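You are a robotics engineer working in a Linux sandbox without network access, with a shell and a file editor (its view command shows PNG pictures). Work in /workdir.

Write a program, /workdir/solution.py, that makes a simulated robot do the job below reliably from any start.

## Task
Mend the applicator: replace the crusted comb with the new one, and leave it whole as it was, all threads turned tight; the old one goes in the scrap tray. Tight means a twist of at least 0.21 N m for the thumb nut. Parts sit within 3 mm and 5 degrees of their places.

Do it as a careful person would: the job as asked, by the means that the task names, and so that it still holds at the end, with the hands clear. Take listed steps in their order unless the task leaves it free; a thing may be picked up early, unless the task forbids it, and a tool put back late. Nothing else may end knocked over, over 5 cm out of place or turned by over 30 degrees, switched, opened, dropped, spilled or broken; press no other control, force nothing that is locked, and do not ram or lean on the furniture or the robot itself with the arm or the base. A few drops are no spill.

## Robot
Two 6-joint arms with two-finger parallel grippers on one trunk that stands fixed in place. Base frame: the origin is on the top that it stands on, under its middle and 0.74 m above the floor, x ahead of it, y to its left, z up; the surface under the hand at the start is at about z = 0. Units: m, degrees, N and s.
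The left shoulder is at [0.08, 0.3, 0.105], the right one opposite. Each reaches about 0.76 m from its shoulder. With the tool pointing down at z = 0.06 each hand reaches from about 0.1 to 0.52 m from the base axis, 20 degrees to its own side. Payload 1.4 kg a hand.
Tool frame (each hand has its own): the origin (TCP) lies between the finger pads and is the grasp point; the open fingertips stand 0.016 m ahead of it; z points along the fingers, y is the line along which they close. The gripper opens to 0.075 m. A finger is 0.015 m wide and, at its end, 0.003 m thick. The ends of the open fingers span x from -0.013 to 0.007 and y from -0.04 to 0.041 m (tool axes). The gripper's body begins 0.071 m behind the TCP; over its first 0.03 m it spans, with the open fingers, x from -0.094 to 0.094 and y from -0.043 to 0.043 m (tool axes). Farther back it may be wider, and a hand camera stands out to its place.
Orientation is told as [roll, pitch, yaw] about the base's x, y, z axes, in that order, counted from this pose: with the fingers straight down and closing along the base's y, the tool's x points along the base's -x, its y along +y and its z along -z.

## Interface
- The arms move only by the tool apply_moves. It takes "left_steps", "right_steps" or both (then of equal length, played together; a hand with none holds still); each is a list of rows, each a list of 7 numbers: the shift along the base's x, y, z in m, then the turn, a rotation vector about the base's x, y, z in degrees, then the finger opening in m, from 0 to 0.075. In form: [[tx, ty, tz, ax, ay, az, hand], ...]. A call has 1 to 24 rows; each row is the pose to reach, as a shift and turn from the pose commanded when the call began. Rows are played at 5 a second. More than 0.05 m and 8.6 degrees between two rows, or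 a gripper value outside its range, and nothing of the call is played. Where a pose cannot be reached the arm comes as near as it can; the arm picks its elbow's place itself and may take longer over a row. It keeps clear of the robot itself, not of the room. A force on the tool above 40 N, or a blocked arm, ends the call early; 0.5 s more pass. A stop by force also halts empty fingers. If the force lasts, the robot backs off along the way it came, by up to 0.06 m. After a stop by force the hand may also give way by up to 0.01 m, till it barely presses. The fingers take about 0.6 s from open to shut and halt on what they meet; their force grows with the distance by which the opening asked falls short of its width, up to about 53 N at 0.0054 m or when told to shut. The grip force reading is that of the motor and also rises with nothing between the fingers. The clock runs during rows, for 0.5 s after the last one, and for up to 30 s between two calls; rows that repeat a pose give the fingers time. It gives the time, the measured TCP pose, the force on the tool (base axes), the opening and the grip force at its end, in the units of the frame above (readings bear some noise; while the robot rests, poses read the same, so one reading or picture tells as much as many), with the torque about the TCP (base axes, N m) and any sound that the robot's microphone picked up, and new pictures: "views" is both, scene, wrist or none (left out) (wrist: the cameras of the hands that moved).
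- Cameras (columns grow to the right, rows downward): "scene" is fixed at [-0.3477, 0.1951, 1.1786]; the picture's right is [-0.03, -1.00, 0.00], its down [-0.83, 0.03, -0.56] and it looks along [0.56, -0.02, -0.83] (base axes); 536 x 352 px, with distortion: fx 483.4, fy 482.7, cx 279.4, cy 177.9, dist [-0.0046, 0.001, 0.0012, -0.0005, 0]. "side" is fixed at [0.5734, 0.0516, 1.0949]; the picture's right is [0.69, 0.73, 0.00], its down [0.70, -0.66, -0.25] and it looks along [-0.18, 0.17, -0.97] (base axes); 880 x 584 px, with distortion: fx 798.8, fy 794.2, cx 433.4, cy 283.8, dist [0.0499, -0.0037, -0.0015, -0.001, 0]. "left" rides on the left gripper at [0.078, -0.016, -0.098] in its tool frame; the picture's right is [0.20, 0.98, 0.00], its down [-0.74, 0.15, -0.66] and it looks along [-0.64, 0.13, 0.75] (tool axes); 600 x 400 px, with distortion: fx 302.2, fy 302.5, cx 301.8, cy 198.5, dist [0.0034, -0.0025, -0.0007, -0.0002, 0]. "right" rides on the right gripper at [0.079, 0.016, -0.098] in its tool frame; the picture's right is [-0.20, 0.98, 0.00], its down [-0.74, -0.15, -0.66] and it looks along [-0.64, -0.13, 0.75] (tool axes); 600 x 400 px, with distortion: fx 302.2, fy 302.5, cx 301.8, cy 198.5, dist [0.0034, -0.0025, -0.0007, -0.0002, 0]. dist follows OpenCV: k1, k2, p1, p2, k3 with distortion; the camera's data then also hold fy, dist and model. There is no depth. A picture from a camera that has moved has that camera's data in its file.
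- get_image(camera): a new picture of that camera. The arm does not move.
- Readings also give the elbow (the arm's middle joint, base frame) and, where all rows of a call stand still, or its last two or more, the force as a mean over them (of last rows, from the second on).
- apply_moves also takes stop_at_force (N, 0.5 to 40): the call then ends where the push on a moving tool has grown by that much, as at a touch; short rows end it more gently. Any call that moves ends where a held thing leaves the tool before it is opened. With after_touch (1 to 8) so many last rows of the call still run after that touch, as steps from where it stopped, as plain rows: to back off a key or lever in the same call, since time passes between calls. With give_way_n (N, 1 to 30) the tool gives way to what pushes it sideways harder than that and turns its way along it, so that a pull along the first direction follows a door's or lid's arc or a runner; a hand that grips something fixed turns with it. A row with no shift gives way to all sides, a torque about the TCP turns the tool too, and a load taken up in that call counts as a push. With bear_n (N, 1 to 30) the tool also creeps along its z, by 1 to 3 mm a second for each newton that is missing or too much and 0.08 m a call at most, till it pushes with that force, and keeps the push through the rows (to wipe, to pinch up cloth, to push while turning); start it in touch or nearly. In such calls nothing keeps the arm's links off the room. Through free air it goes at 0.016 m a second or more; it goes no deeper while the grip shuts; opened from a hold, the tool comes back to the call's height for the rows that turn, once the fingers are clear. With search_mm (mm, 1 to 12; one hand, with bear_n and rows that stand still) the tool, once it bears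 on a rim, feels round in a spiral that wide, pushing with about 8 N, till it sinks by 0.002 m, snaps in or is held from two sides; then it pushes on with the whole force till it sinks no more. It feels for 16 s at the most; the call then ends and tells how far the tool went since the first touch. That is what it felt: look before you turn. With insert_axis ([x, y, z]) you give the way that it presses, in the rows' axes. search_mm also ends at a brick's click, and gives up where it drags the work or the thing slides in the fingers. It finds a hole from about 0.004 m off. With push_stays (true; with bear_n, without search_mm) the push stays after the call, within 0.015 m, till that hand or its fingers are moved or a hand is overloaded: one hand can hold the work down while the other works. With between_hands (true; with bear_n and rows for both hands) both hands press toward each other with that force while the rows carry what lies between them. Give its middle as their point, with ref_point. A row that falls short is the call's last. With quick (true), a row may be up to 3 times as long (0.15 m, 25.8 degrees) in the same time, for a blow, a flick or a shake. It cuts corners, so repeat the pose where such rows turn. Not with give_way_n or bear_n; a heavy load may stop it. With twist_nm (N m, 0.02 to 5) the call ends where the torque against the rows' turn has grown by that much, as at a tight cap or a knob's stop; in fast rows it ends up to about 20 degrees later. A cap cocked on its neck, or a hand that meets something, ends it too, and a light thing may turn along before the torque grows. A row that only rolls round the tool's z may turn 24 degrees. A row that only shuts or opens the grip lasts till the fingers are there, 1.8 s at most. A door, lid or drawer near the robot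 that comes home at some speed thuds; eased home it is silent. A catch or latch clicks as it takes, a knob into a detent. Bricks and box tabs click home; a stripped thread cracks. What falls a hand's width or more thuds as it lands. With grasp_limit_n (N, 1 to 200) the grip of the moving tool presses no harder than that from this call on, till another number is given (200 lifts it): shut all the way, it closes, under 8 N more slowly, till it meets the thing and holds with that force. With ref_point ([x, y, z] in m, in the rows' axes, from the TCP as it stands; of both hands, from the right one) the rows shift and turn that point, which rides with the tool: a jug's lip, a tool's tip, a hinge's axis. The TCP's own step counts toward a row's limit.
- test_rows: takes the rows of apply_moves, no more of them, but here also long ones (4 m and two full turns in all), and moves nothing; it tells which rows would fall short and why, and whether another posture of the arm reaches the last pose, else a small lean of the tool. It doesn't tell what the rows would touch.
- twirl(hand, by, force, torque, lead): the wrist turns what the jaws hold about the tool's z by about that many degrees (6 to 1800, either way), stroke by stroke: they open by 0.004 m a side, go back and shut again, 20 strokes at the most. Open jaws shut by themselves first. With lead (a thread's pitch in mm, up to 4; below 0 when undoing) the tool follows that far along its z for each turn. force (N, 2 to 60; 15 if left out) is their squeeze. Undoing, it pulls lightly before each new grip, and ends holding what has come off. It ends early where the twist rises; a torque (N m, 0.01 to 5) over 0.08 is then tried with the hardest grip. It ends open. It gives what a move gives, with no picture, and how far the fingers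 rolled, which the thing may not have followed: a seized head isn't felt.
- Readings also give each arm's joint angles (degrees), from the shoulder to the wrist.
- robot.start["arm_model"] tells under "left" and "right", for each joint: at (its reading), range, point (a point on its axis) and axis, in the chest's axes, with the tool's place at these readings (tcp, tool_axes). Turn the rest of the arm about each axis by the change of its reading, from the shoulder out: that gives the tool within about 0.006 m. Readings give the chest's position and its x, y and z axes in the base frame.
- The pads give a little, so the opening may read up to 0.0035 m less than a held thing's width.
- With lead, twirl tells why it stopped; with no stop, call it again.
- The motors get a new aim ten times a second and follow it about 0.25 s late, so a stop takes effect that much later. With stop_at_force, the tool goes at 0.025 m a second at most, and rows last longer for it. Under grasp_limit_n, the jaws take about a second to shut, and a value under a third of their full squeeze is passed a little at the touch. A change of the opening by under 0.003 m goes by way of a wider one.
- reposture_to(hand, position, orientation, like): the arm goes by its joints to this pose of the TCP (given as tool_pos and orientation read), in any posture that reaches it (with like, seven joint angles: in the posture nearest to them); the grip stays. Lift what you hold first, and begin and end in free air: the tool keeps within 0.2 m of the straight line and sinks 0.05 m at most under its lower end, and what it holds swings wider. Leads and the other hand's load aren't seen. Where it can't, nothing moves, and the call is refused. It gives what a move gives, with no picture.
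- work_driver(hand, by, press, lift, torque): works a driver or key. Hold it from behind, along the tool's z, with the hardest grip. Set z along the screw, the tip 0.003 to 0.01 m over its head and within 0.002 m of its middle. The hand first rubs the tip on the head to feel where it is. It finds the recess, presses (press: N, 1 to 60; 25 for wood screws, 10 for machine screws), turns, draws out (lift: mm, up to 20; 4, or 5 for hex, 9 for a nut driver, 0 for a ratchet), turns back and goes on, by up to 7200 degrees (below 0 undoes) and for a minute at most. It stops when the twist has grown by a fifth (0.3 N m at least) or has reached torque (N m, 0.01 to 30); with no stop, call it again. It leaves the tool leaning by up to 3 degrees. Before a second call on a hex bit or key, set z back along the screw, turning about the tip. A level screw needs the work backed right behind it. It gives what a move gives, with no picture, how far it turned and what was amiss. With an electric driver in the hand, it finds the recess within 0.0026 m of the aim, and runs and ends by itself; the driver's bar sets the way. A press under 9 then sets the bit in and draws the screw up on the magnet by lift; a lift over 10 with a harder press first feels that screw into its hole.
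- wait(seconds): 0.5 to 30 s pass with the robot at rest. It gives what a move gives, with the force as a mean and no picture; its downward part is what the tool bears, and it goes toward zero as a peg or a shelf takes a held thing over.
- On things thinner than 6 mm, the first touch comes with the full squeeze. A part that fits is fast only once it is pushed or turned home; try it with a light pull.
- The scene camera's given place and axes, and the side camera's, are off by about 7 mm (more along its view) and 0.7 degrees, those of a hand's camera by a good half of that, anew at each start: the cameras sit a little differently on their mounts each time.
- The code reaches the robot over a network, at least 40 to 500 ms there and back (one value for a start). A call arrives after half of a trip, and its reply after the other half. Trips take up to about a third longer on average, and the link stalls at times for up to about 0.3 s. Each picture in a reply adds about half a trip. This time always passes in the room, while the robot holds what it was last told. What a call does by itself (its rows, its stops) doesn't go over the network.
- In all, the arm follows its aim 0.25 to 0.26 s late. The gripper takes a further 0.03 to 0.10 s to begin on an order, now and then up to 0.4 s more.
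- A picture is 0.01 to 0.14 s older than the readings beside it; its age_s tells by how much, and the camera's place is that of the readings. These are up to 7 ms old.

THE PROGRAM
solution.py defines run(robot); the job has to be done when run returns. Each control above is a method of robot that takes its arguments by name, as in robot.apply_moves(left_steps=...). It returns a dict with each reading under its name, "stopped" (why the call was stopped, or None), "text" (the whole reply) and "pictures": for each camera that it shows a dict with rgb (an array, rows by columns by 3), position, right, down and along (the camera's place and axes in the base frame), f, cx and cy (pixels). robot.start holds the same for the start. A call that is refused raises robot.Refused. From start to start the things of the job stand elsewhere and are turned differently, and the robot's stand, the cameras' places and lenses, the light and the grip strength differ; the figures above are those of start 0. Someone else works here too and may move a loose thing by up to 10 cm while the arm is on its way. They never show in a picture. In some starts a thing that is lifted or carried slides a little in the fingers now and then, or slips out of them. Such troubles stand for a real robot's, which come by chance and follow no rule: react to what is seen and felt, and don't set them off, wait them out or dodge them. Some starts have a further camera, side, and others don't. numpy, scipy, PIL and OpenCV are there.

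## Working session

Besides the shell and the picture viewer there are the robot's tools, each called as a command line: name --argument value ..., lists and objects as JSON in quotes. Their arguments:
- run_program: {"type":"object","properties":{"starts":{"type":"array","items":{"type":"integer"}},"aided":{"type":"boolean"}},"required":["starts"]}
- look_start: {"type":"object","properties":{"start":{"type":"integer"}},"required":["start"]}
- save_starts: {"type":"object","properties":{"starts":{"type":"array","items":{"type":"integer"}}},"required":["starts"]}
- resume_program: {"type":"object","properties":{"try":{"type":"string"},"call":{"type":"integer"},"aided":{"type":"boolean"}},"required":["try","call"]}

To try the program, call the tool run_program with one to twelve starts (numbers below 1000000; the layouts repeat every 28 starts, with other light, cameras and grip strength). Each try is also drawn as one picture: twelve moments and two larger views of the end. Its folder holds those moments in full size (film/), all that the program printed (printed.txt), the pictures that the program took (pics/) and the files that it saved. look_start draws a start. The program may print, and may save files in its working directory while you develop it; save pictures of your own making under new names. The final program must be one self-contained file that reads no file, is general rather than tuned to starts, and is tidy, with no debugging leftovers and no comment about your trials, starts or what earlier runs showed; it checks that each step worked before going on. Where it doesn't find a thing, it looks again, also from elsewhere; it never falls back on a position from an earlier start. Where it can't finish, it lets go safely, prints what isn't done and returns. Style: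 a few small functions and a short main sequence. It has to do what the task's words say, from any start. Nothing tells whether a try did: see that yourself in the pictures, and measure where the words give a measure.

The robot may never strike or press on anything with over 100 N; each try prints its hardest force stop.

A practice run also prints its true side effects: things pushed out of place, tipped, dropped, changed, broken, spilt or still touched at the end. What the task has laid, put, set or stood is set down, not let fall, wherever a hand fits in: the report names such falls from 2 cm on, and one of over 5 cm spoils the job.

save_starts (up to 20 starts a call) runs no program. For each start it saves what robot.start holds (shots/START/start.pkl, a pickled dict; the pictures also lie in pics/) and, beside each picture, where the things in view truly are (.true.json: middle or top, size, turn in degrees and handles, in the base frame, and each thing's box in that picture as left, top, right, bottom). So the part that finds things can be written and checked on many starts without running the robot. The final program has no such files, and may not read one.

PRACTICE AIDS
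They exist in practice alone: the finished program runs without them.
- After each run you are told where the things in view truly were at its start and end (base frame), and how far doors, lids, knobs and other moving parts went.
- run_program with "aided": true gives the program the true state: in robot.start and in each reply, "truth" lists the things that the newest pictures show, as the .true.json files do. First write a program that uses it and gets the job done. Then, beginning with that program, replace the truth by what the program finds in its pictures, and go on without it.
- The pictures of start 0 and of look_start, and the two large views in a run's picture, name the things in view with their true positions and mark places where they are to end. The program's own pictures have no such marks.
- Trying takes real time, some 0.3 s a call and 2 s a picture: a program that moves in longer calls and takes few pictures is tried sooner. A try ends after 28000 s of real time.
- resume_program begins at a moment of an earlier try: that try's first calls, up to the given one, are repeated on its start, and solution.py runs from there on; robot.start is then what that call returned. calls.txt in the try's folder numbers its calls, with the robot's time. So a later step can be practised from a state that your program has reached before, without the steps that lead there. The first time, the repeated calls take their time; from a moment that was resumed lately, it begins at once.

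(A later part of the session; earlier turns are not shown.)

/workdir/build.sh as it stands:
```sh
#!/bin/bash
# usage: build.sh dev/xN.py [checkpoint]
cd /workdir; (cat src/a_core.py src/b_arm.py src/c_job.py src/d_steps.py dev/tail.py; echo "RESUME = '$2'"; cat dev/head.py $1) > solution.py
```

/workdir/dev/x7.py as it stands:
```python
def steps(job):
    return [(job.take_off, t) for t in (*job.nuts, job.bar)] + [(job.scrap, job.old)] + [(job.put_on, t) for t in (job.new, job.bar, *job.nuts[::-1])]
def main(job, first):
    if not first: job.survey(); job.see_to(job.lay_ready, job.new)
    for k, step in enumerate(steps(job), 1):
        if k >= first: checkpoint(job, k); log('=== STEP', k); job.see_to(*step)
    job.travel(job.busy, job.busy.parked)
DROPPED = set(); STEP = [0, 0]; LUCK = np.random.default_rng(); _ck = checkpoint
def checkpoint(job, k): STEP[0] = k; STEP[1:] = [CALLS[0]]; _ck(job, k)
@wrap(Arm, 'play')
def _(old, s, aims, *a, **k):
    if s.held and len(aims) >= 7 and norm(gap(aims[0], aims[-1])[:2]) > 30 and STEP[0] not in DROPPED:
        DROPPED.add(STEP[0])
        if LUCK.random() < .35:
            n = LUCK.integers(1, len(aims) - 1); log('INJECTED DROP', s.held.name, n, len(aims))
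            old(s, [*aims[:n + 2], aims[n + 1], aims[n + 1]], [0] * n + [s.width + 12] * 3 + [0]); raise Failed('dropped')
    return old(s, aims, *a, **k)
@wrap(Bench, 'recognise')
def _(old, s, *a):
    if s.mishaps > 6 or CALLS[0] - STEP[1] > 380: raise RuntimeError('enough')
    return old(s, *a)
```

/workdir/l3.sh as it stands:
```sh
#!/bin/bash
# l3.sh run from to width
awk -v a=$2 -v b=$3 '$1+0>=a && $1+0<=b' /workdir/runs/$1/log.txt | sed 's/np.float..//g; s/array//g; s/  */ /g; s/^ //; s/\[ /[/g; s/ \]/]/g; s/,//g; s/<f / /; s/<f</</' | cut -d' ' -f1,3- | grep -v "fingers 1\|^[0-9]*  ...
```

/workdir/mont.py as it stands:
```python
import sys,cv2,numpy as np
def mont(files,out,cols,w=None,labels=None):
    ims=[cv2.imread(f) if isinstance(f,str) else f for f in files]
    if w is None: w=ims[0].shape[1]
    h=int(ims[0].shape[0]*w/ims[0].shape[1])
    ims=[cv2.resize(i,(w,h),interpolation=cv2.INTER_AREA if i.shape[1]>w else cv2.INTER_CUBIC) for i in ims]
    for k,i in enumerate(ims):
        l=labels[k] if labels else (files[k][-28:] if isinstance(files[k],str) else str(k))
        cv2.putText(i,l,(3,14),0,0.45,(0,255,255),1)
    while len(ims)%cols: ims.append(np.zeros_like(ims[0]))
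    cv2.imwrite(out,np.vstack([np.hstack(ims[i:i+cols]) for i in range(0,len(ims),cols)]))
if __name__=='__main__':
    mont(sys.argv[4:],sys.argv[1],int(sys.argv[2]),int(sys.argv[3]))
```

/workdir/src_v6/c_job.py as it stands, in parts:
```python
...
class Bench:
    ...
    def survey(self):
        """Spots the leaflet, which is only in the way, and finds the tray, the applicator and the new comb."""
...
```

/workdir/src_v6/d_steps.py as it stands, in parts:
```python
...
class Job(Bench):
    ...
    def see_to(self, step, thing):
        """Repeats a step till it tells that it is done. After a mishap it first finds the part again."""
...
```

View /workdir/runs/044_start183/film.png

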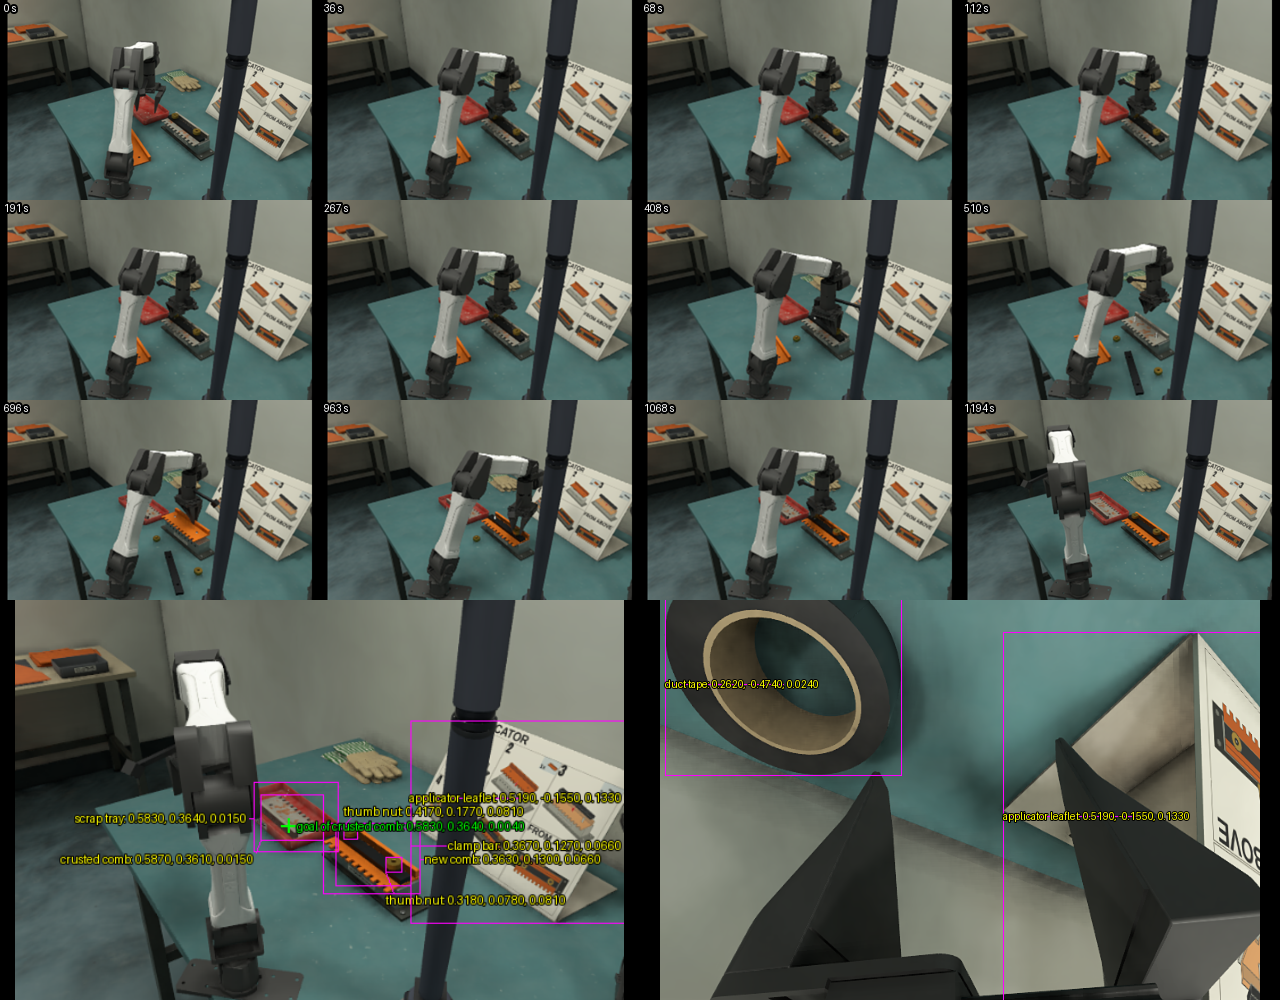

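View /workdir/runs/044_start182/film.png

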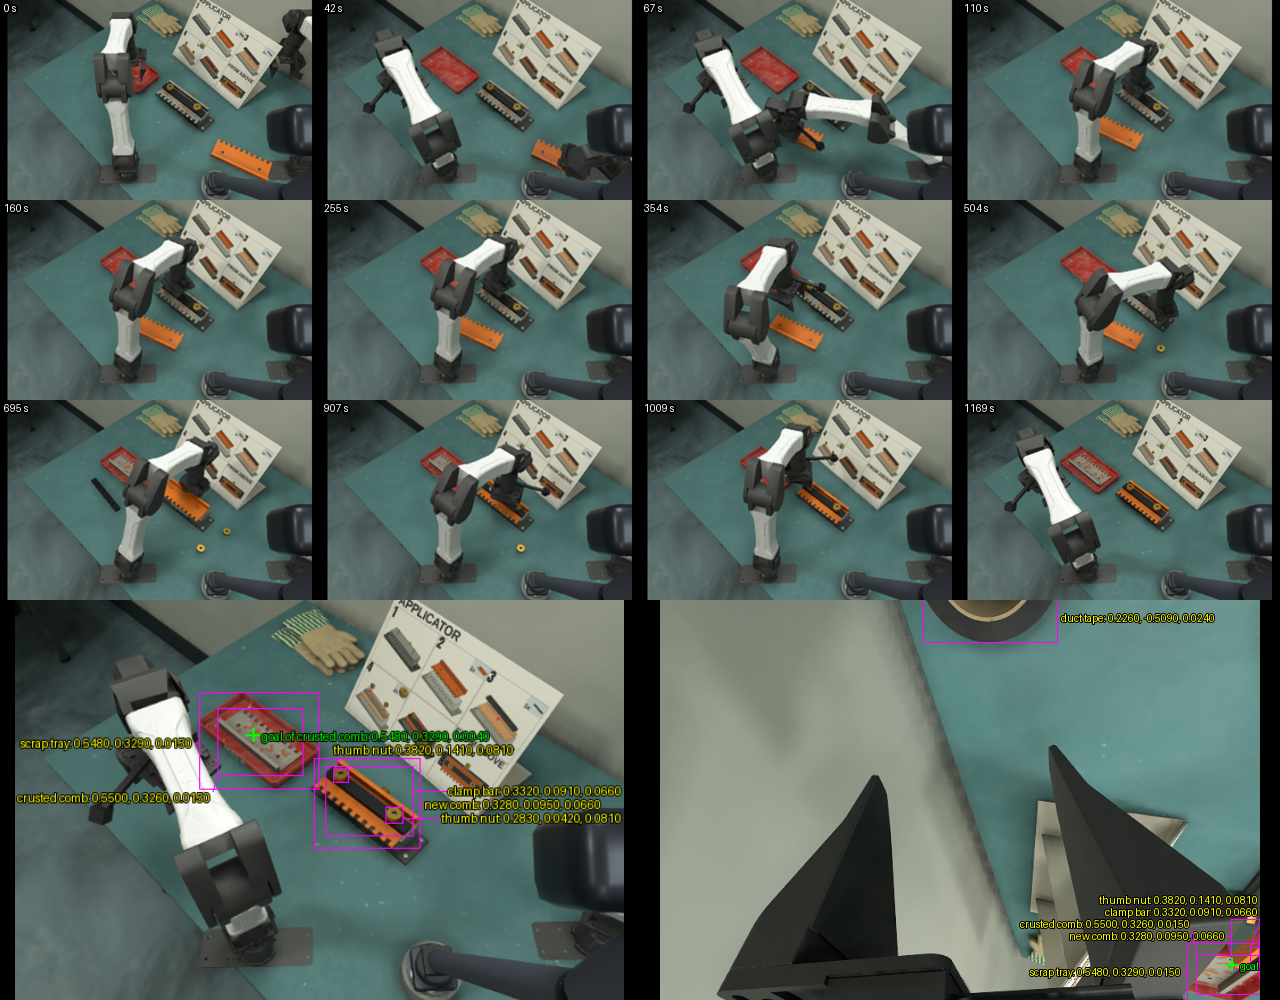

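```bash
cd /workdir && cat > dev/calls.py <<'E'
import sys,glob,itertools
for f in sorted(glob.glob(f'runs/{sys.argv[1]}*/calls.txt')):
    L=[l.split()[3] if len(l.split())>3 else '?' for l in open(f)]
    s=''.join({'apply_moves':'m','get_image':'.','test_rows':''}.get(x,'?') for x in L)
    print(f[5:17],' '.join(str(len(list(g))) if k=='m' else ''.join(g) for k,g in itertools.groupby(s)).replace(' . ',' '))
E
python dev/calls.py 044
```

```text
044_start175 1 ... 1 1 1 1 1 1 42 2 3 2 3 2 36 2 3 1 2 1 4 2 3 1 2 1 3 3 3 1 .. 2 1 1 5 1 3 3 1 3 .. 1 1 2 3 1 2 3 1 3 .. 1 2 1 3 1 2 3 1 4 3 1 77 1 .. 1 2 1 3 1 2 3 1 3 3 1 76 1 .. 3
044_start176 1 ... 1 1 1 1 2 1 36 2 3 2 1 2 36 2 3 1 2 1 3 2 3 1 1 2 3 2 3 1 .. 1 1 1 3 1 4 3 1 3 .. 1 3 1 4 1 4 3 1 3 .. 1 4 2 3 1 2 3 3 1 3 2 1 78 1 .. 1 2 3 3 1 2 3 1 3 3 1 80 1 .. 3
044_start177 1 ... 1 1 1 1 1 1 36 2 3 2 1 1 36 2 3 1 1 1 3 2 3 1 2 1 3 3 3 1 .. 1 1 2 3 2 2 3 1 3 .. 1 3 1 1 1 3 2 5 2 2 3 1 3 .. 1 2 2 3 1 3 3 1 3 1 2 76 1 .. 1 3 1 3 1 2 3 1 3 1 1 78 1 .. 3
044_start178 1 ... 1 1 1 1 1 1 3 3 3 2 1 2 36 2 3 2 2 2 37 2 3 1 2 1 3 2 3 1 2 1 3 2 3 1 .. 1 2 2 3 1 2 3 1 3 .. 1 2 2 4 1 2 3 1 3 .. 1 2 2 3 1 2 3 1 3 1 2 77 1 .. 1 3 2 3 1 2 3 1 3 2 3 78 1 .. 3
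044_start179 1 ... 1 1 1 1 3 1 4 3 3 1 1 1 37 2 3 2 2 1 36 2 3 1 1 2 3 2 3 1 1 1 3 3 3 1 .. 1 1 1 3 2 2 3 1 3 .. 1 3 2 3 1 3 3 1 3 .. 1 2 1 3 1 1 3 1 3 1 1 77 1 .. 1 2 1 4 1 2 3 1 3 2 1 82 2 .. 3
044_start180 1 ... 1 1 1 1 3 2 3 2 3 1 2 1 36 2 3 2 2 1 36 2 3 1 3 1 3 2 3 1 1 1 3 3 3 1 .. 1 2 1 3 3 1 1 2 1 2 3 2 2 3 1 3 .. 1 2 1 4 1 2 3 1 3 .. 1 2 1 3 1 2 3 1 3 1 2 79 2 .. 1 2 1 3 1 3 3 3 1 4 2 2 76 1 .. 3
044_start181 1 ... 1 1 1 1 2 1 3 3 3 1 1 3 36 2 3 2 1 2 36 2 3 1 1 2 3 3 3 2 2 1 3 4 3 1 .. 1 2 2 3 1 2 3 1 4 .. 2 2 1 3 2 4 3 1 3 .. 1 2 2 3 1 3 3 3 3 1 4 1 2 76 1 .. 1 2 3 3 1 2 3 1 3 1 1 84 1 .. 3
044_start182 1 ... 1 1 1 3 1 1 3 2 3 3 1 1 36 4 2 2 .. 2 1 1 7 1 1 .. 2 3 3 7 2 2 .. 2 4 2 7 2 3 1 1 1 36 2 3 1 2 1 4 2 3 1 2 1 4 3 3 1 .. 1 2 1 3 2 2 3 1 3 .. 1 3 1 3 1 4 3 1 3 .. 1 2 2 3 1 2 3 1 3 1 1 78 1 .. 1 2 1 3 1 2 3 1 3 1 1 81 1 .. 3
044_start183 1 ... 1 1 1 1 1 1 37 2 2 .. 2 1 1 10 1 2 .. 1 4 1 7 2 2 .. 1 3 1 7 2 3 2 1 1 36 2 3 1 1 1 4 2 3 1 2 1 3 7 7 3 1 1 2 2 1 ... 1 2 2 1 6 2 4 2 3 1 .. 1 1 1 3 1 2 3 1 3 .. 1 2 1 3 1 2 3 1 3 .. 1 2 1 6 2 2 1 1 2 3 1 2 3 1 4 2 2 78 1 .. 1 2 1 3 1 1 3 1 3 2 1 77 1 .. 3
044_start184 1 ... 1 1 1 2 1 2 36 2 3 1 1 1 36 2 3 1 2 1 3 2 3 1 2 2 3 2 3 1 .. 1 2 2 4 2 3 3 1 3 .. 1 2 2 3 1 4 3 1 3 .. 1 4 2 3 1 3 3 3 1 3 2 2 80 1 .. 1 2 2 3 1 2 3 1 3 2 2 78 1 .. 3
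```

```bash
cd /workdir && ls runs/044_start183/pics/*.png | head -32 | xargs -n1 basename | tr '\n' ' '; ls runs/044_start182/pics/*.png | head -44 | xargs -n1 basename | tr '\n' ' '; cat m.py | head -20; python - <<'E'
import glob,cv2,numpy as np
fs=sorted(glob.glob('runs/044_start183/pics/*left.png'))[6:30]
ims=[]
for f in fs:
    im=cv2.resize(cv2.imread(f),(330,220)); im=np.uint8(255*(im/255)**.7); cv2.putText(im,f.split('/')[-1][:3],(5,20),0,.6,(0,255,255),2); ims.append(im)
cv2.imwrite('tmp/m.png',np.vstack([np.hstack(ims[i:i+4]) for i in range(0,24,4)]))
E
```

```text
000_left.png 000_right.png 000_scene.png 000_side.png 002_left.png 003_scene.png 004_side.png 008_left.png 011_left.png 015_left.png 021_left.png 024_left.png 026_left.png 077_left.png 082_left.png 087_left.png 088_left.png 093_left.png 095_left.png 097_left.png 111_left.png 114_left.png 119_left.png 120_left.png 123_left.png 128_left.png 130_left.png 140_left.png 145_left.png 149_left.png 150_left.png 153_left.png 000_left.png 000_right.png 000_scene.png 000_side.png 002_left.png 003_scene.png 004_side.png 008_left.png 012_left.png 016_left.png 025_right.png 027_right.png 030_right.png 035_right.png 039_right.png 044_right.png 053_left.png 055_left.png 058_left.png 105_left.png 112_left.png 117_left.png 122_left.png 123_left.png 127_left.png 129_left.png 132_left.png 142_left.png 145_left.png 148_left.png 149_left.png 153_left.png 157_left.png 162_left.png 172_left.png 176_left.png 181_left.png 182_left.png 186_left.png 191_left.png 194_left.png 203_left.png 206_left.png 211_left.png import sys,glob,re,subprocess,os
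# m.py cols width run:call,call ...
fs=[]
for a in sys.argv[3:]:
    r,cs=a.split(':'); al={int(re.findall(r'fit(\d+)',f)[0]):f for f in glob.glob(f'runs/{r}/fit*.jpg')}
    fs+=[al[min(al,key=lambda k:abs(k-int(c)))] for c in cs.split(',')]
if os.path.exists('tmp/m.png'): os.remove('tmp/m.png')
subprocess.run(['python','mont.py','tmp/m.png',sys.argv[1],sys.argv[2],*fs])
```

View /workdir/tmp/m.png

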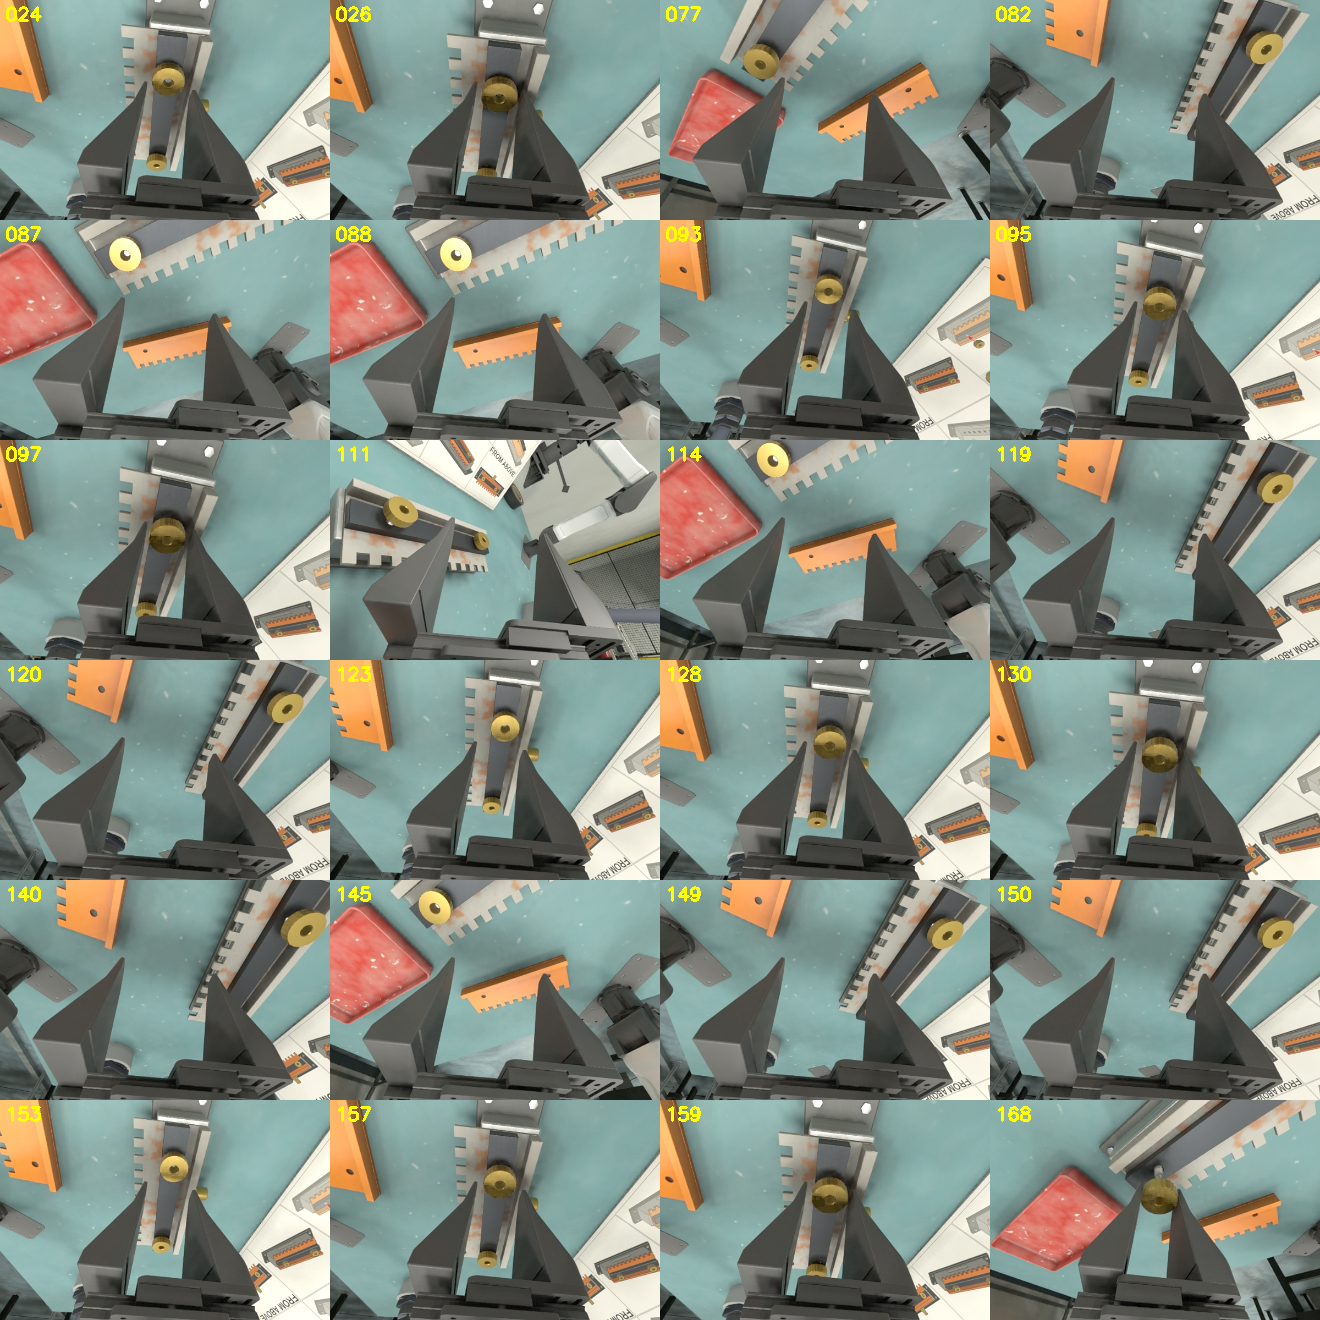

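```bash
cd /workdir && cat > dev/x14.py <<'E'
def main(job, first):
    job.survey(); job.see_to(job.lay_ready, job.new); job.see_to(job.take_off, job.nuts[0])
E
./build.sh dev/x14.py
```

```text
(no output)
```

run_program --starts '[183]' --aided true

```text
start 183: the program ran to its end; ended at 12 s after 7 calls; force stops 0; side effects: none; picture: runs/045_start183/film.png
truly, at the start (base frame, m): new comb middle [0.279, 0.329, 0.011], turned -143.0 degrees; clamp bar middle [0.368, 0.127, 0.066], turned -135.0 degrees; thumb nut middle [0.417, 0.177, 0.081], turned -135.0 degrees; thumb nut middle [0.318, 0.078, 0.081], turned -135.0 degrees; crusted comb middle [0.363, 0.132, 0.066], turned -135.0 degrees; comb scrap top [0.583, 0.364, 0.004], turned -135.0 degrees; duct tape middle [0.262, -0.474, 0.024], turned -135.0 degrees; scrap tray middle [0.583, 0.364, 0.015], turned -135.0 degrees; applicator leaflet middle [0.519, -0.155, 0.133], turned -138.0 degrees
truly, at the end (base frame, m): new comb middle [0.279, 0.329, 0.011], turned -143.0 degrees; clamp bar middle [0.368, 0.127, 0.066], turned -135.0 degrees; thumb nut middle [0.417, 0.177, 0.081], turned -135.0 degrees; thumb nut middle [0.318, 0.078, 0.081], turned -135.0 degrees; crusted comb middle [0.363, 0.132, 0.066], turned -135.0 degrees; comb scrap top [0.583, 0.364, 0.004], turned -135.0 degrees; duct tape middle [0.262, -0.474, 0.024], turned -135.0 degrees; scrap tray middle [0.583, 0.364, 0.015], turned -135.0 degrees; applicator leaflet middle [0.519, -0.155, 0.133], turned -138.0 degrees
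FAIL AttributeError("'NoneType' object has no attribute 'pose'")
```

```bash
cd /workdir && tail -25 runs/045_start183/log.txt | cut -c1-160; grep -n "LASTTRUTH" dev/tail.py | cut -c1-220
```

```text
    old = getattr(cls, name); setattr(cls, name, lambda *a, **k: f(old, *a, **k))
                                                                 ~^^^^^^^^^^^^^^
  File "solution.py", line 1386, in f
    try: return old(s, *a, **k)
                ~~~^^^^^^^^^^^^
  File "solution.py", line 917, in find
    if self.recognise(thing.put(None, place, SPOTTED), least, fallen):
       ~~~~~~~~~~~~~~^^^^^^^^^^^^^^^^^^^^^^^^^^^^^^^^^^^^^^^^^^^^^^^^
  File "solution.py", line 1346, in <lambda>
    old = getattr(cls, name); setattr(cls, name, lambda *a, **k: f(old, *a, **k))
                                                                 ~^^^^^^^^^^^^^^
  File "solution.py", line 1386, in f
    try: return old(s, *a, **k)
                ~~~^^^^^^^^^^^^
  File "solution.py", line 903, in recognise
    views = [*views[-1:], self.look(arm, self.body if fallen else None)]
                          ~~~~~~~~~^^^^^^^^^^^^^^^^^^^^^^^^^^^^^^^^^^^^
  File "solution.py", line 1346, in <lambda>
    old = getattr(cls, name); setattr(cls, name, lambda *a, **k: f(old, *a, **k))
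                                                                 ~^^^^^^^^^^^^^^
  File "solution.py", line 1409, in _
    mine = inv(s.body.pose()) @ t.pose(); out = []
                                ^^^^^^
AttributeError: 'NoneType' object has no attribute 'pose'

6:LOGF = open('log.txt', 'w'); CALLS = [0]; PICS = [0]; LASTTRUTH = [None]; BENCH = [None]; T0 = time.time(); SIMT = [0]
18:        CALLS[0] += 1; r = s.r.get_image(**k); LASTTRUTH[0] = r.get('truth'); return r
73:shown(Job, 'find_again', lambda s, r, t: (t.name, t.middle(), 'tilt', tilt_of(t.pose()).round(), t.doubt[2], [(u['centre'], u['tilt']) for u in LASTTRUTH[0] or () if u['name'][-3:] == t.name[-3:]]))
81:            pickle.dump(dict(picture=p, open=np.packbits(arm.last.open), camera=arm.camera.pose(), tool=arm.pose(), read=arm.read, q=arm.q, width=arm.width, truth=LASTTRUTH[0], held=arm.held and arm.held.name, thing=t
83:        if LASTTRUTH[0] and hasattr(s, 'A'):
85:            for u in LASTTRUTH[0]:
```

```bash
cd /workdir && sed -i "83s/if LASTTRUTH\[0\] and hasattr(s, 'A'):/if False:/" dev/tail.py && ./build.sh dev/x14.py
```

```text
(no output)
```

run_program --starts '[183]' --aided true

```text
start 183: the program ran to its end; ended at 130 s after 66 calls; force stops 0; side effects: none; picture: runs/046_start183/film.png
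truly, at the start (base frame, m): new comb middle [0.279, 0.329, 0.011], turned -143.0 degrees; clamp bar middle [0.368, 0.127, 0.066], turned -135.0 degrees; thumb nut middle [0.417, 0.177, 0.081], turned -135.0 degrees; thumb nut middle [0.318, 0.078, 0.081], turned -135.0 degrees; crusted comb middle [0.363, 0.132, 0.066], turned -135.0 degrees; comb scrap top [0.583, 0.364, 0.004], turned -135.0 degrees; duct tape middle [0.262, -0.474, 0.024], turned -135.0 degrees; scrap tray middle [0.583, 0.364, 0.015], turned -135.0 degrees; applicator leaflet middle [0.519, -0.155, 0.133], turned -138.0 degrees
truly, at the end (base frame, m): new comb middle [0.279, 0.329, 0.011], turned -143.0 degrees; clamp bar middle [0.368, 0.127, 0.066], turned -135.0 degrees; thumb nut middle [0.315, 0.22, 0.009], turned -33.0 degrees; thumb nut middle [0.318, 0.078, 0.081], turned -135.0 degrees; crusted comb middle [0.363, 0.132, 0.066], turned -135.0 degrees; comb scrap top [0.583, 0.364, 0.004], turned -135.0 degrees; duct tape middle [0.262, -0.474, 0.024], turned -135.0 degrees; scrap tray middle [0.583, 0.364, 0.015], turned -135.0 degrees; applicator leaflet middle [0.519, -0.155, 0.133], turned -138.0 degrees
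```

```bash
cd /workdir && grep -h "FAILED unscrew\|FAILED stroke" runs/0[234]*/log.txt -H | cut -c1-170 | head -20; sed -n '60,78p;97,111p;130,140p;159,168p' runs/044_start183/calls.txt | awk '{printf "%s:%s:%s ", $1,$2,substr($4,1,3)} END {print ""}'
```

```text
runs/021_start1/log.txt:223  1010 !! FAILED unscrew there is no room to turn the second nut
runs/024_start32/log.txt: 90   144 !! FAILED unscrew the arm fell short
runs/025_start104/log.txt:153   358 !! FAILED unscrew the second nut is not where it was
runs/025_start104/log.txt:170   425 !! FAILED unscrew the second nut is not where it was
runs/025_start104/log.txt:185   481 !! FAILED unscrew the second nut is not where it was
runs/025_start104/log.txt:201   537 !! FAILED unscrew the second nut is not where it was
runs/025_start104/log.txt:216   600 !! FAILED unscrew the second nut is not where it was
runs/025_start104/log.txt:233   668 !! FAILED unscrew the second nut is not where it was
runs/025_start104/log.txt:250   737 !! FAILED unscrew the second nut is not where it was
runs/025_start104/log.txt:264   793 !! FAILED unscrew the second nut is not where it was
runs/025_start104/log.txt:279   849 !! FAILED unscrew the second nut is not where it was
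runs/025_start104/log.txt:294   904 !! FAILED unscrew the second nut is not where it was
runs/025_start104/log.txt:311   971 !! FAILED unscrew the second nut is not where it was
runs/025_start104/log.txt:326  1027 !! FAILED unscrew the second nut is not where it was
60:121.1:app 61:121.4:get 62:123.7:tes 63:127.3:app 64:130.8:app 65:131.1:get 66:133.2:tes 67:137.2:app 68:141.2:app 69:141.5:get 70:171.9:get 71:176.9:app 72:181.0:app 73:181.3:get 74:183.3:app 75:183.6:get 76:185.7:app 77:186.0:get 78:187.6:app 97:253.2:get 98:255.7:app 99:255.9:get 100:258.0:app 101:259.0:app 102:260.0:app 103:261.1:app 104:261.4:get 105:263.4:app 106:263.7:get 107:265.5:app 108:266.9:app 109:268.5:app 110:270.8:app 111:271.8:app 130:336.5:get 131:338.2:app 132:338.6:get 133:340.2:app 134:341.6:app 135:343.4:app 136:346.2:app 137:347.9:app 138:348.8:app 139:350.2:app 140:350.5:get 159:386.7:app 160:388.3:app 161:391.1:app 162:394.7:app 163:396.3:app 164:399.1:app 165:402.9:app 166:404.5:app 167:407.5:app 168:411.1:app 
```

```bash
cd /workdir && for s in 183 182; do awk '{d=$2-p; p=$2; if ($1>=14 && $1<=150) printf "%s:%.1f%s ", $1,d,($4=="apply_moves"?"":substr($4,1,1))} END {print "\n"}' runs/044_start$s/calls.txt; done; ./l3.sh 046_start183 46 60 150
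```

```text
14:2.1t 15:0.3t 16:0.3t 17:3.2 18:0.3g 19:2.2 20:0.3g 21:1.7 22:0.3g 23:1.3 24:1.4 25:1.6 26:2.8 27:3.6 28:1.6 29:2.8 30:3.6 31:1.6 32:2.8 33:3.4 34:1.6 35:2.8 36:3.6 37:1.6 38:2.8 39:3.4 40:1.6 41:2.8 42:3.9 43:1.6 44:2.8 45:3.6 46:1.6 47:2.8 48:3.4 49:1.6 50:2.8 51:1.4 52:1.0 53:3.4 54:1.6 55:2.8 56:2.3 57:1.2 58:1.4 59:0.4t 60:1.4 61:0.3g 62:2.3t 63:3.6 64:3.5 65:0.3g 66:2.1t 67:4.0 68:4.0 69:0.3g 70:30.4g 71:5.0 72:4.1 73:0.3g 74:2.0 75:0.3g 76:2.1 77:0.3g 78:1.6 79:1.0 80:1.0 81:1.4 82:1.6 83:2.0 84:1.4 85:1.8 86:0.3t 87:3.9 88:3.3 89:0.4g 90:2.6t 91:3.7 92:0.3g 93:2.3t 94:4.0 95:3.9 96:0.3g 97:30.4g 98:2.5 99:0.2g 100:2.1 101:1.0 102:1.0 103:1.1 104:0.3g 105:2.0 106:0.3g 107:1.8 108:1.4 109:1.6 110:2.3 111:1.0 112:1.8 113:0.3t 114:4.5 115:0.2g 116:2.3t 117:4.0 118:3.8 119:0.3g 120:2.2t 121:3.8 122:3.8 123:0.3g 124:30.4g 125:2.4 126:0.3g 127:2.0 128:1.0 129:1.0 130:0.3g 131:1.7 132:0.4g 133:1.6 134:1.4 135:1.8 136:2.8 137:1.7 138:0.9 139:1.4 140:0.3g 141:4.3 142:1.0 143:0.3g 144:2.6 145:1.4 146:1.8 147:0.3g 148:5.0 149:4.2 150:0.3g 

14:3.5t 15:0.4t 16:0.5t 17:5.5 18:3.7 19:3.6 20:0.4g 21:2.4 22:0.4g 23:2.2 24:0.6g 25:2.0 26:1.4 27:2.4 28:0.4g 29:7.3 30:1.2 31:0.4g 32:3.0 33:1.3 34:2.0 35:0.4g 36:1.3t 37:0.4t 38:0.5t 39:4.2 40:3.7 41:4.0 42:0.4g 43:2.5 44:0.5g 45:1.9 46:0.4g 47:1.6 48:1.6 49:1.8 50:2.9 51:3.8 52:1.7 53:2.9 54:3.8 55:1.7 56:3.1 57:3.5 58:1.8 59:2.9 60:3.8 61:1.7 62:3.0 63:3.8 64:1.7 65:3.0 66:3.5 67:1.7 68:3.0 69:3.6 70:1.7 71:3.0 72:3.8 73:1.7 74:3.0 75:1.5 76:1.2 77:3.7 78:1.8 79:2.9 80:1.6 81:1.2 82:1.5 83:0.4g 84:2.4 85:1.4 86:1.4 87:0.5t 88:1.7 89:0.4g 90:2.6t 91:3.7 92:3.8 93:0.5g 94:2.4t 95:4.3 96:3.9 97:0.5g 98:30.6g 99:5.0 100:4.0 101:0.4g 102:2.4 103:0.5g 104:2.3 105:0.4g 106:2.0 107:1.6 108:1.7 109:2.5 110:1.3 111:2.0 112:0.5t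 113:5.6 114:0.5g 115:2.6t 116:3.9 117:0.5g 118:2.4t 119:3.9 120:0.4g 121:30.7g 122:6.2 123:4.9 124:0.5g 125:2.2 126:1.2 127:1.4 128:0.5g 129:2.2 130:1.2 131:1.3 132:0.5g 133:1.9 134:1.5 135:1.8 136:2.1 137:1.4 138:2.0 139:0.5t 140:3.6 141:0.4g 142:2.5t 143:3.8 144:3.6 145:0.4g 146:2.2t 147:3.9 148:4.1 149:0.4g 150:30.6g 

46 l stroke<unscrew 3 at [413.8 173.2 97.8] err [-0.5 0. -0.3 0.3 0.5 0.2] F [-5.2 2.8 -0.6] Mz 0.03 w 28.9 29.7 j [70. 91.2 -110.5] 
47 l stroke<unscrew 10 at [417.6 172.7 99.] err [3.5 -0.3 0.3 -0.1 -0.3 -0.2] F [2.9 -2.2 1.7] Mz -0.1 w 28.8 28.3 j [69.7 90.5 105.8] 
48 l wind_back<stroke<unscrew 13 at [414.1 172.9 99.2] err [-0.2 -0.3 0.3 -0. 0.3 0.3] F [4.2 -1.4 0.8] Mz 0.05 w 38.9 0.1 j [70.1 91. -110.5] 
49 l stroke<unscrew 3 at [413.7 172.6 98.7] err [-0.6 -0.6 -0.2 0.1 0.4 0.1] F [3.1 -1.6 0.6] Mz -0.01 w 29.1 29.1 j [70.1 91. -110.6] 
50 l stroke<unscrew 10 at [417.5 172.4 99.9] err [3.4 -0.8 0.4 0.2 -0.4 -0.4] F [7.6 -1.2 2.1] Mz -0.13 w 29.1 29.1 j [69.9 90.8 105.7] 
51 l slide<rise<unscrew 3 at [416.3 172.8 100.6] err [-1.1 0.4 -13.5 0.4 1.4 0.3] F [-0.6 -1.1 -10.4] Mz 0.04 w 29.1 28.5 j [72. 90.9 106.1] 
52 l unscrew<take_off 1 at [417.4 172.6 99.6] err [3.3 -0.6 0.1 0.2 -0.3 0.1] F [3.0 -1.4 3.5] Mz -0.03 w 29.1 29.1 j [70. 90.8 106.2] 
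53 l wind_back<stroke<unscrew 13 at [414.2 172.3 99.3] err [-0.1 -0.9 -0.2 0.1 0.5 -0.] F [4.2 -2.7 1.7] Mz 0.09 w 38.0 0.0 j [70.4 90.9 -110.7] 
54 l stroke<unscrew 3 at [413.4 172.3 99.5] err [-0.9 -0.9 -0. 0.1 0.3 -0.] F [-1.0 1.3 -0.3] Mz -0.03 w 28.6 24.7 j [70.2 91.1 -110.6] 
55 l stroke<unscrew 10 at [417.2 172.4 100.2] err [3. -0.8 0.1 0.2 -0.2 0.] F [5.0 -1.3 2.3] Mz -0.07 w 28.4 24.4 j [70.2 90.7 106.1] 
56 l slide<rise<unscrew 3 at [416.6 173.4 113.8] err [-0.5 1.1 -0.4 0.1 0.3 0.] F [-1.7 0.2 -1.6] Mz 0.0 w 28.4 24.5 j [73.7 90.8 106.] 
57 l grip<take 1 at [417. 173.6 113.5] err [-0.1 1.3 -0.7 0.2 0.2 0.] F [1.1 -0.1 0.1] Mz 0.04 w 28.3 48.0 j [73.5 90.9 106.] 
58 l slide<take 2 at [416.2 174.6 127.6] err [-0.8 1. -1. 0.3 0.3 0.1] F [-5.4 1.9 -4.0] Mz 0.01 w 28.3 49.2 j [77.2 91.1 106.1] 
59 fit first nut 1 n 65 merit 40 share 0.60 change [-1.1 -2.1 1.2 -0.2 -0.6 0.] local [-0.6 1.2 22.1 -0.1 -1.8 -135.] off [0. 0.2 0.2 1.8 -0.4 -1.2] 0
60 l travel<set_down 11 at [316.1 215.8 67.7] err [0.5 -0.3 0.7 -0.3 -0.3 0.1] F [-0.1 0.6 0.9] Mz -0.04 w 28.3 48.5 j [59.3 89.9 82.5] 
```

```bash
cd /workdir && ./build.sh dev/x7.py
```

```text
(no output)
```

run_program --starts '[185,186,187,188,189,190,191,192]' --aided true

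```text
start 185: the program ran to its end; ended at 1206 s after 701 calls; force stops 0; side effects: none; picture: runs/047_start185/film.png
truly, at the start (base frame, m): new comb middle [0.131, -0.044, 0.011], turned -128.0 degrees; clamp bar middle [0.368, 0.127, 0.066], turned -135.0 degrees; thumb nut middle [0.417, 0.177, 0.081], turned -135.0 degrees; thumb nut middle [0.318, 0.078, 0.081], turned -135.0 degrees; crusted comb middle [0.363, 0.132, 0.066], turned -135.0 degrees; comb scrap top [0.583, 0.364, 0.004], turned -135.0 degrees; scrap tray middle [0.583, 0.364, 0.015], turned -135.0 degrees; duct tape middle [0.262, -0.474, 0.024], turned -135.0 degrees; applicator leaflet middle [0.56, -0.017, 0.133], turned -132.0 degrees
truly, at the end (base frame, m): new comb middle [0.364, 0.132, 0.066], turned -135.0 degrees; clamp bar middle [0.367, 0.127, 0.066], turned -135.0 degrees; thumb nut middle [0.417, 0.177, 0.081], turned 27.0 degrees; thumb nut middle [0.318, 0.078, 0.081], turned -122.0 degrees; crusted comb middle [0.575, 0.361, 0.015], turned 44.0 degrees; comb scrap top [0.583, 0.364, 0.004], turned -135.0 degrees; duct tape middle [0.262, -0.474, 0.024], turned -135.0 degrees; applicator leaflet middle [0.56, -0.017, 0.133], turned -132.0 degrees; scrap tray middle [0.583, 0.364, 0.015], turned -135.0 degrees

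start 186: the program ran to its end; ended at 1098 s after 714 calls; force stops 0; side effects: none; picture: runs/047_start186/film.png
truly, at the start (base frame, m): new comb middle [0.211, 0.227, 0.011], turned 50.0 degrees; clamp bar middle [0.368, 0.127, 0.066], turned -135.0 degrees; thumb nut middle [0.417, 0.177, 0.081], turned -135.0 degrees; thumb nut middle [0.318, 0.078, 0.081], turned -135.0 degrees; crusted comb middle [0.363, 0.132, 0.066], turned -135.0 degrees; comb scrap top [0.583, 0.364, 0.004], turned -135.0 degrees; duct tape middle [0.262, -0.474, 0.024], turned -135.0 degrees; scrap tray middle [0.583, 0.364, 0.015], turned -135.0 degrees; applicator leaflet middle [0.493, -0.13, 0.133], turned -126.0 degrees
truly, at the end (base frame, m): new comb middle [0.363, 0.131, 0.066], turned -135.0 degrees; clamp bar middle [0.367, 0.127, 0.066], turned -135.0 degrees; thumb nut middle [0.417, 0.177, 0.081], turned -27.0 degrees; thumb nut middle [0.318, 0.078, 0.081], turned -161.0 degrees; crusted comb middle [0.59, 0.364, 0.015], turned 45.0 degrees; comb scrap top [0.583, 0.364, 0.004], turned -135.0 degrees; duct tape middle [0.262, -0.474, 0.024], turned -135.0 degrees; applicator leaflet middle [0.493, -0.13, 0.133], turned -126.0 degrees; scrap tray middle [0.583, 0.364, 0.015], turned -135.0 degrees

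start 187: the program ran to its end; ended at 718 s after 497 calls; force stops 0; side effects: none; picture: runs/047_start187/film.png
truly, at the start (base frame, m): new comb middle [0.215, -0.131, 0.011], turned -6.0 degrees; clamp bar middle [0.368, 0.127, 0.066], turned -135.0 degrees; thumb nut middle [0.417, 0.177, 0.081], turned -135.0 degrees; thumb nut middle [0.318, 0.078, 0.081], turned -135.0 degrees; crusted comb middle [0.363, 0.132, 0.066], turned -135.0 degrees; comb scrap top [0.583, 0.364, 0.004], turned -135.0 degrees; scrap tray middle [0.583, 0.364, 0.015], turned -135.0 degrees; applicator leaflet middle [0.618, -0.073, 0.133], turned -129.0 degrees; duct tape middle [0.262, -0.474, 0.024], turned -135.0 degrees
truly, at the end (base frame, m): new comb middle [0.363, 0.131, 0.066], turned -134.0 degrees; clamp bar middle [0.368, 0.127, 0.066], turned -134.0 degrees; thumb nut middle [0.417, 0.177, 0.081], turned -138.0 degrees; thumb nut middle [0.318, 0.078, 0.081], turned -146.0 degrees; crusted comb middle [0.588, 0.357, 0.015], turned 44.0 degrees; comb scrap top [0.583, 0.364, 0.004], turned -135.0 degrees; applicator leaflet middle [0.618, -0.073, 0.133], turned -129.0 degrees; duct tape middle [0.262, -0.474, 0.024], turned -135.0 degrees; scrap tray middle [0.583, 0.364, 0.015], turned -135.0 degrees

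start 188: the program ran to its end; ended at 702 s after 456 calls; force stops 0; side effects: none; picture: runs/047_start188/film.png
truly, at the start (base frame, m): new comb middle [0.197, -0.042, 0.011], turned 59.0 degrees; clamp bar middle [0.27, 0.25, 0.066], turned -90.0 degrees; thumb nut middle [0.27, 0.32, 0.081], turned -90.0 degrees; thumb nut middle [0.27, 0.18, 0.081], turned -90.0 degrees; crusted comb middle [0.264, 0.25, 0.066], turned -90.0 degrees; comb scrap top [0.255, 0.57, 0.004], turned -90.0 degrees; applicator leaflet middle [0.484, 0.273, 0.133], turned -88.0 degrees; duct tape middle [0.62, -0.25, 0.024], turned -90.0 degrees; scrap tray middle [0.255, 0.57, 0.015], turned -90.0 degrees
truly, at the end (base frame, m): new comb middle [0.265, 0.25, 0.066], turned -90.0 degrees; clamp bar middle [0.271, 0.249, 0.066], turned -90.0 degrees; thumb nut middle [0.27, 0.32, 0.081], turned 21.0 degrees; thumb nut middle [0.27, 0.18, 0.081], turned -30.0 degrees; crusted comb middle [0.263, 0.573, 0.015], turned -89.0 degrees; comb scrap top [0.255, 0.57, 0.004], turned -90.0 degrees; duct tape middle [0.62, -0.25, 0.024], turned -90.0 degrees; scrap tray middle [0.255, 0.57, 0.015], turned -90.0 degrees; applicator leaflet middle [0.484, 0.273, 0.133], turned -88.0 degrees

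start 189: the program ran to its end; ended at 1187 s after 686 calls; force stops 0; side effects: none; picture: runs/047_start189/film.png
truly, at the start (base frame, m): new comb middle [0.363, -0.249, 0.011], turned 81.0 degrees; clamp bar middle [0.27, 0.15, 0.066], turned -90.0 degrees; thumb nut middle [0.27, 0.22, 0.081], turned -90.0 degrees; thumb nut middle [0.27, 0.08, 0.081], turned -90.0 degrees; crusted comb middle [0.264, 0.15, 0.066], turned -90.0 degrees; comb scrap top [0.255, 0.47, 0.004], turned -90.0 degrees; scrap tray middle [0.255, 0.47, 0.015], turned -90.0 degrees; duct tape middle [0.62, -0.35, 0.024], turned -90.0 degrees; applicator leaflet middle [0.556, 0.101, 0.133], turned -85.0 degrees; work gloves middle [0.609, 0.598, 0.013], turned -98.0 degrees
truly, at the end (base frame, m): new comb middle [0.264, 0.151, 0.066], turned -90.0 degrees; clamp bar middle [0.27, 0.151, 0.066], turned -90.0 degrees; thumb nut middle [0.27, 0.22, 0.081], turned -55.0 degrees; thumb nut middle [0.27, 0.08, 0.081], turned -156.0 degrees; crusted comb middle [0.259, 0.472, 0.015], turned 89.0 degrees; comb scrap top [0.255, 0.472, 0.004], turned -90.0 degrees; scrap tray middle [0.255, 0.472, 0.015], turned -90.0 degrees; duct tape middle [0.62, -0.35, 0.024], turned -90.0 degrees

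start 190: the program ran to its end; ended at 1022 s after 660 calls; force stops 0; side effects: none; picture: runs/047_start190/film.png
truly, at the start (base frame, m): new comb middle [0.216, -0.035, 0.011], turned 18.0 degrees; clamp bar middle [0.32, 0.2, 0.066], turned -90.0 degrees; thumb nut middle [0.32, 0.27, 0.081], turned -90.0 degrees; thumb nut middle [0.32, 0.13, 0.081], turned -90.0 degrees; crusted comb middle [0.314, 0.2, 0.066], turned -90.0 degrees; comb scrap top [0.305, 0.52, 0.004], turned -90.0 degrees; applicator leaflet middle [0.604, 0.134, 0.133], turned -82.0 degrees; scrap tray middle [0.305, 0.52, 0.015], turned -90.0 degrees; duct tape middle [0.67, -0.3, 0.024], turned -90.0 degrees
truly, at the end (base frame, m): new comb middle [0.315, 0.201, 0.066], turned -90.0 degrees; clamp bar middle [0.321, 0.201, 0.066], turned -90.0 degrees; thumb nut middle [0.32, 0.27, 0.081], turned 70.0 degrees; thumb nut middle [0.32, 0.13, 0.081], turned -37.0 degrees; crusted comb middle [0.31, 0.522, 0.015], turned -90.0 degrees; comb scrap top [0.305, 0.52, 0.004], turned -90.0 degrees; scrap tray middle [0.305, 0.52, 0.015], turned -90.0 degrees; duct tape middle [0.67, -0.3, 0.024], turned -90.0 degrees

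start 191: the program ran to its end; ended at 1288 s after 737 calls; force stops 1, the hardest at 40 N; side effects: none; picture: runs/047_start191/film.png
truly, at the start (base frame, m): new comb middle [0.161, -0.055, 0.011], turned 22.0 degrees; clamp bar middle [0.368, 0.127, 0.066], turned -135.0 degrees; thumb nut middle [0.417, 0.177, 0.081], turned -135.0 degrees; thumb nut middle [0.318, 0.078, 0.081], turned -135.0 degrees; crusted comb middle [0.363, 0.132, 0.066], turned -135.0 degrees; comb scrap top [0.583, 0.364, 0.004], turned -135.0 degrees; duct tape middle [0.262, -0.474, 0.024], turned -135.0 degrees; scrap tray middle [0.583, 0.364, 0.015], turned -135.0 degrees; applicator leaflet middle [0.508, -0.127, 0.133], turned -127.0 degrees
truly, at the end (base frame, m): new comb middle [0.363, 0.131, 0.066], turned -135.0 degrees; clamp bar middle [0.367, 0.127, 0.066], turned -135.0 degrees; thumb nut middle [0.381, 0.234, 0.009], turned -97.0 degrees; thumb nut middle [0.318, 0.078, 0.081], turned -21.0 degrees; crusted comb middle [0.585, 0.351, 0.015], turned 45.0 degrees; comb scrap top [0.583, 0.364, 0.004], turned -135.0 degrees; duct tape middle [0.262, -0.474, 0.024], turned -135.0 degrees; scrap tray middle [0.583, 0.364, 0.015], turned -135.0 degrees; applicator leaflet middle [0.508, -0.127, 0.133], turned -127.0 degrees
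FAIL RuntimeError('enough')

start 192: the program ran to its end; ended at 2093 s after 1161 calls; force stops 1, the hardest at 40 N; side effects: none; picture: runs/047_start192/film.png
truly, at the start (base frame, m): new comb middle [0.079, 0.109, 0.011], turned 123.0 degrees; clamp bar middle [0.297, 0.127, 0.066], turned -135.0 degrees; thumb nut middle [0.346, 0.177, 0.081], turned -135.0 degrees; thumb nut middle [0.247, 0.078, 0.081], turned -135.0 degrees; crusted comb middle [0.293, 0.132, 0.066], turned -135.0 degrees; comb scrap top [0.513, 0.364, 0.004], turned -135.0 degrees; scrap tray middle [0.513, 0.364, 0.015], turned -135.0 degrees; duct tape middle [0.191, -0.474, 0.024], turned -135.0 degrees; applicator leaflet middle [0.448, -0.072, 0.133], turned -116.0 degrees
truly, at the end (base frame, m): new comb middle [0.293, 0.131, 0.066], turned -135.0 degrees; clamp bar middle [0.118, 0.297, 0.013], turned 100.0 degrees; thumb nut middle [0.347, 0.465, 0.009], turned -21.0 degrees; thumb nut middle [0.174, -0.048, 0.009], turned -56.0 degrees; crusted comb middle [0.517, 0.362, 0.015], turned 45.0 degrees; comb scrap top [0.513, 0.364, 0.004], turned -135.0 degrees; duct tape middle [0.191, -0.474, 0.024], turned -135.0 degrees; applicator leaflet middle [0.459, -0.083, 0.133], turned -120.0 degrees; scrap tray middle [0.513, 0.364, 0.015], turned -135.0 degrees
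FAIL RuntimeError('enough')
```

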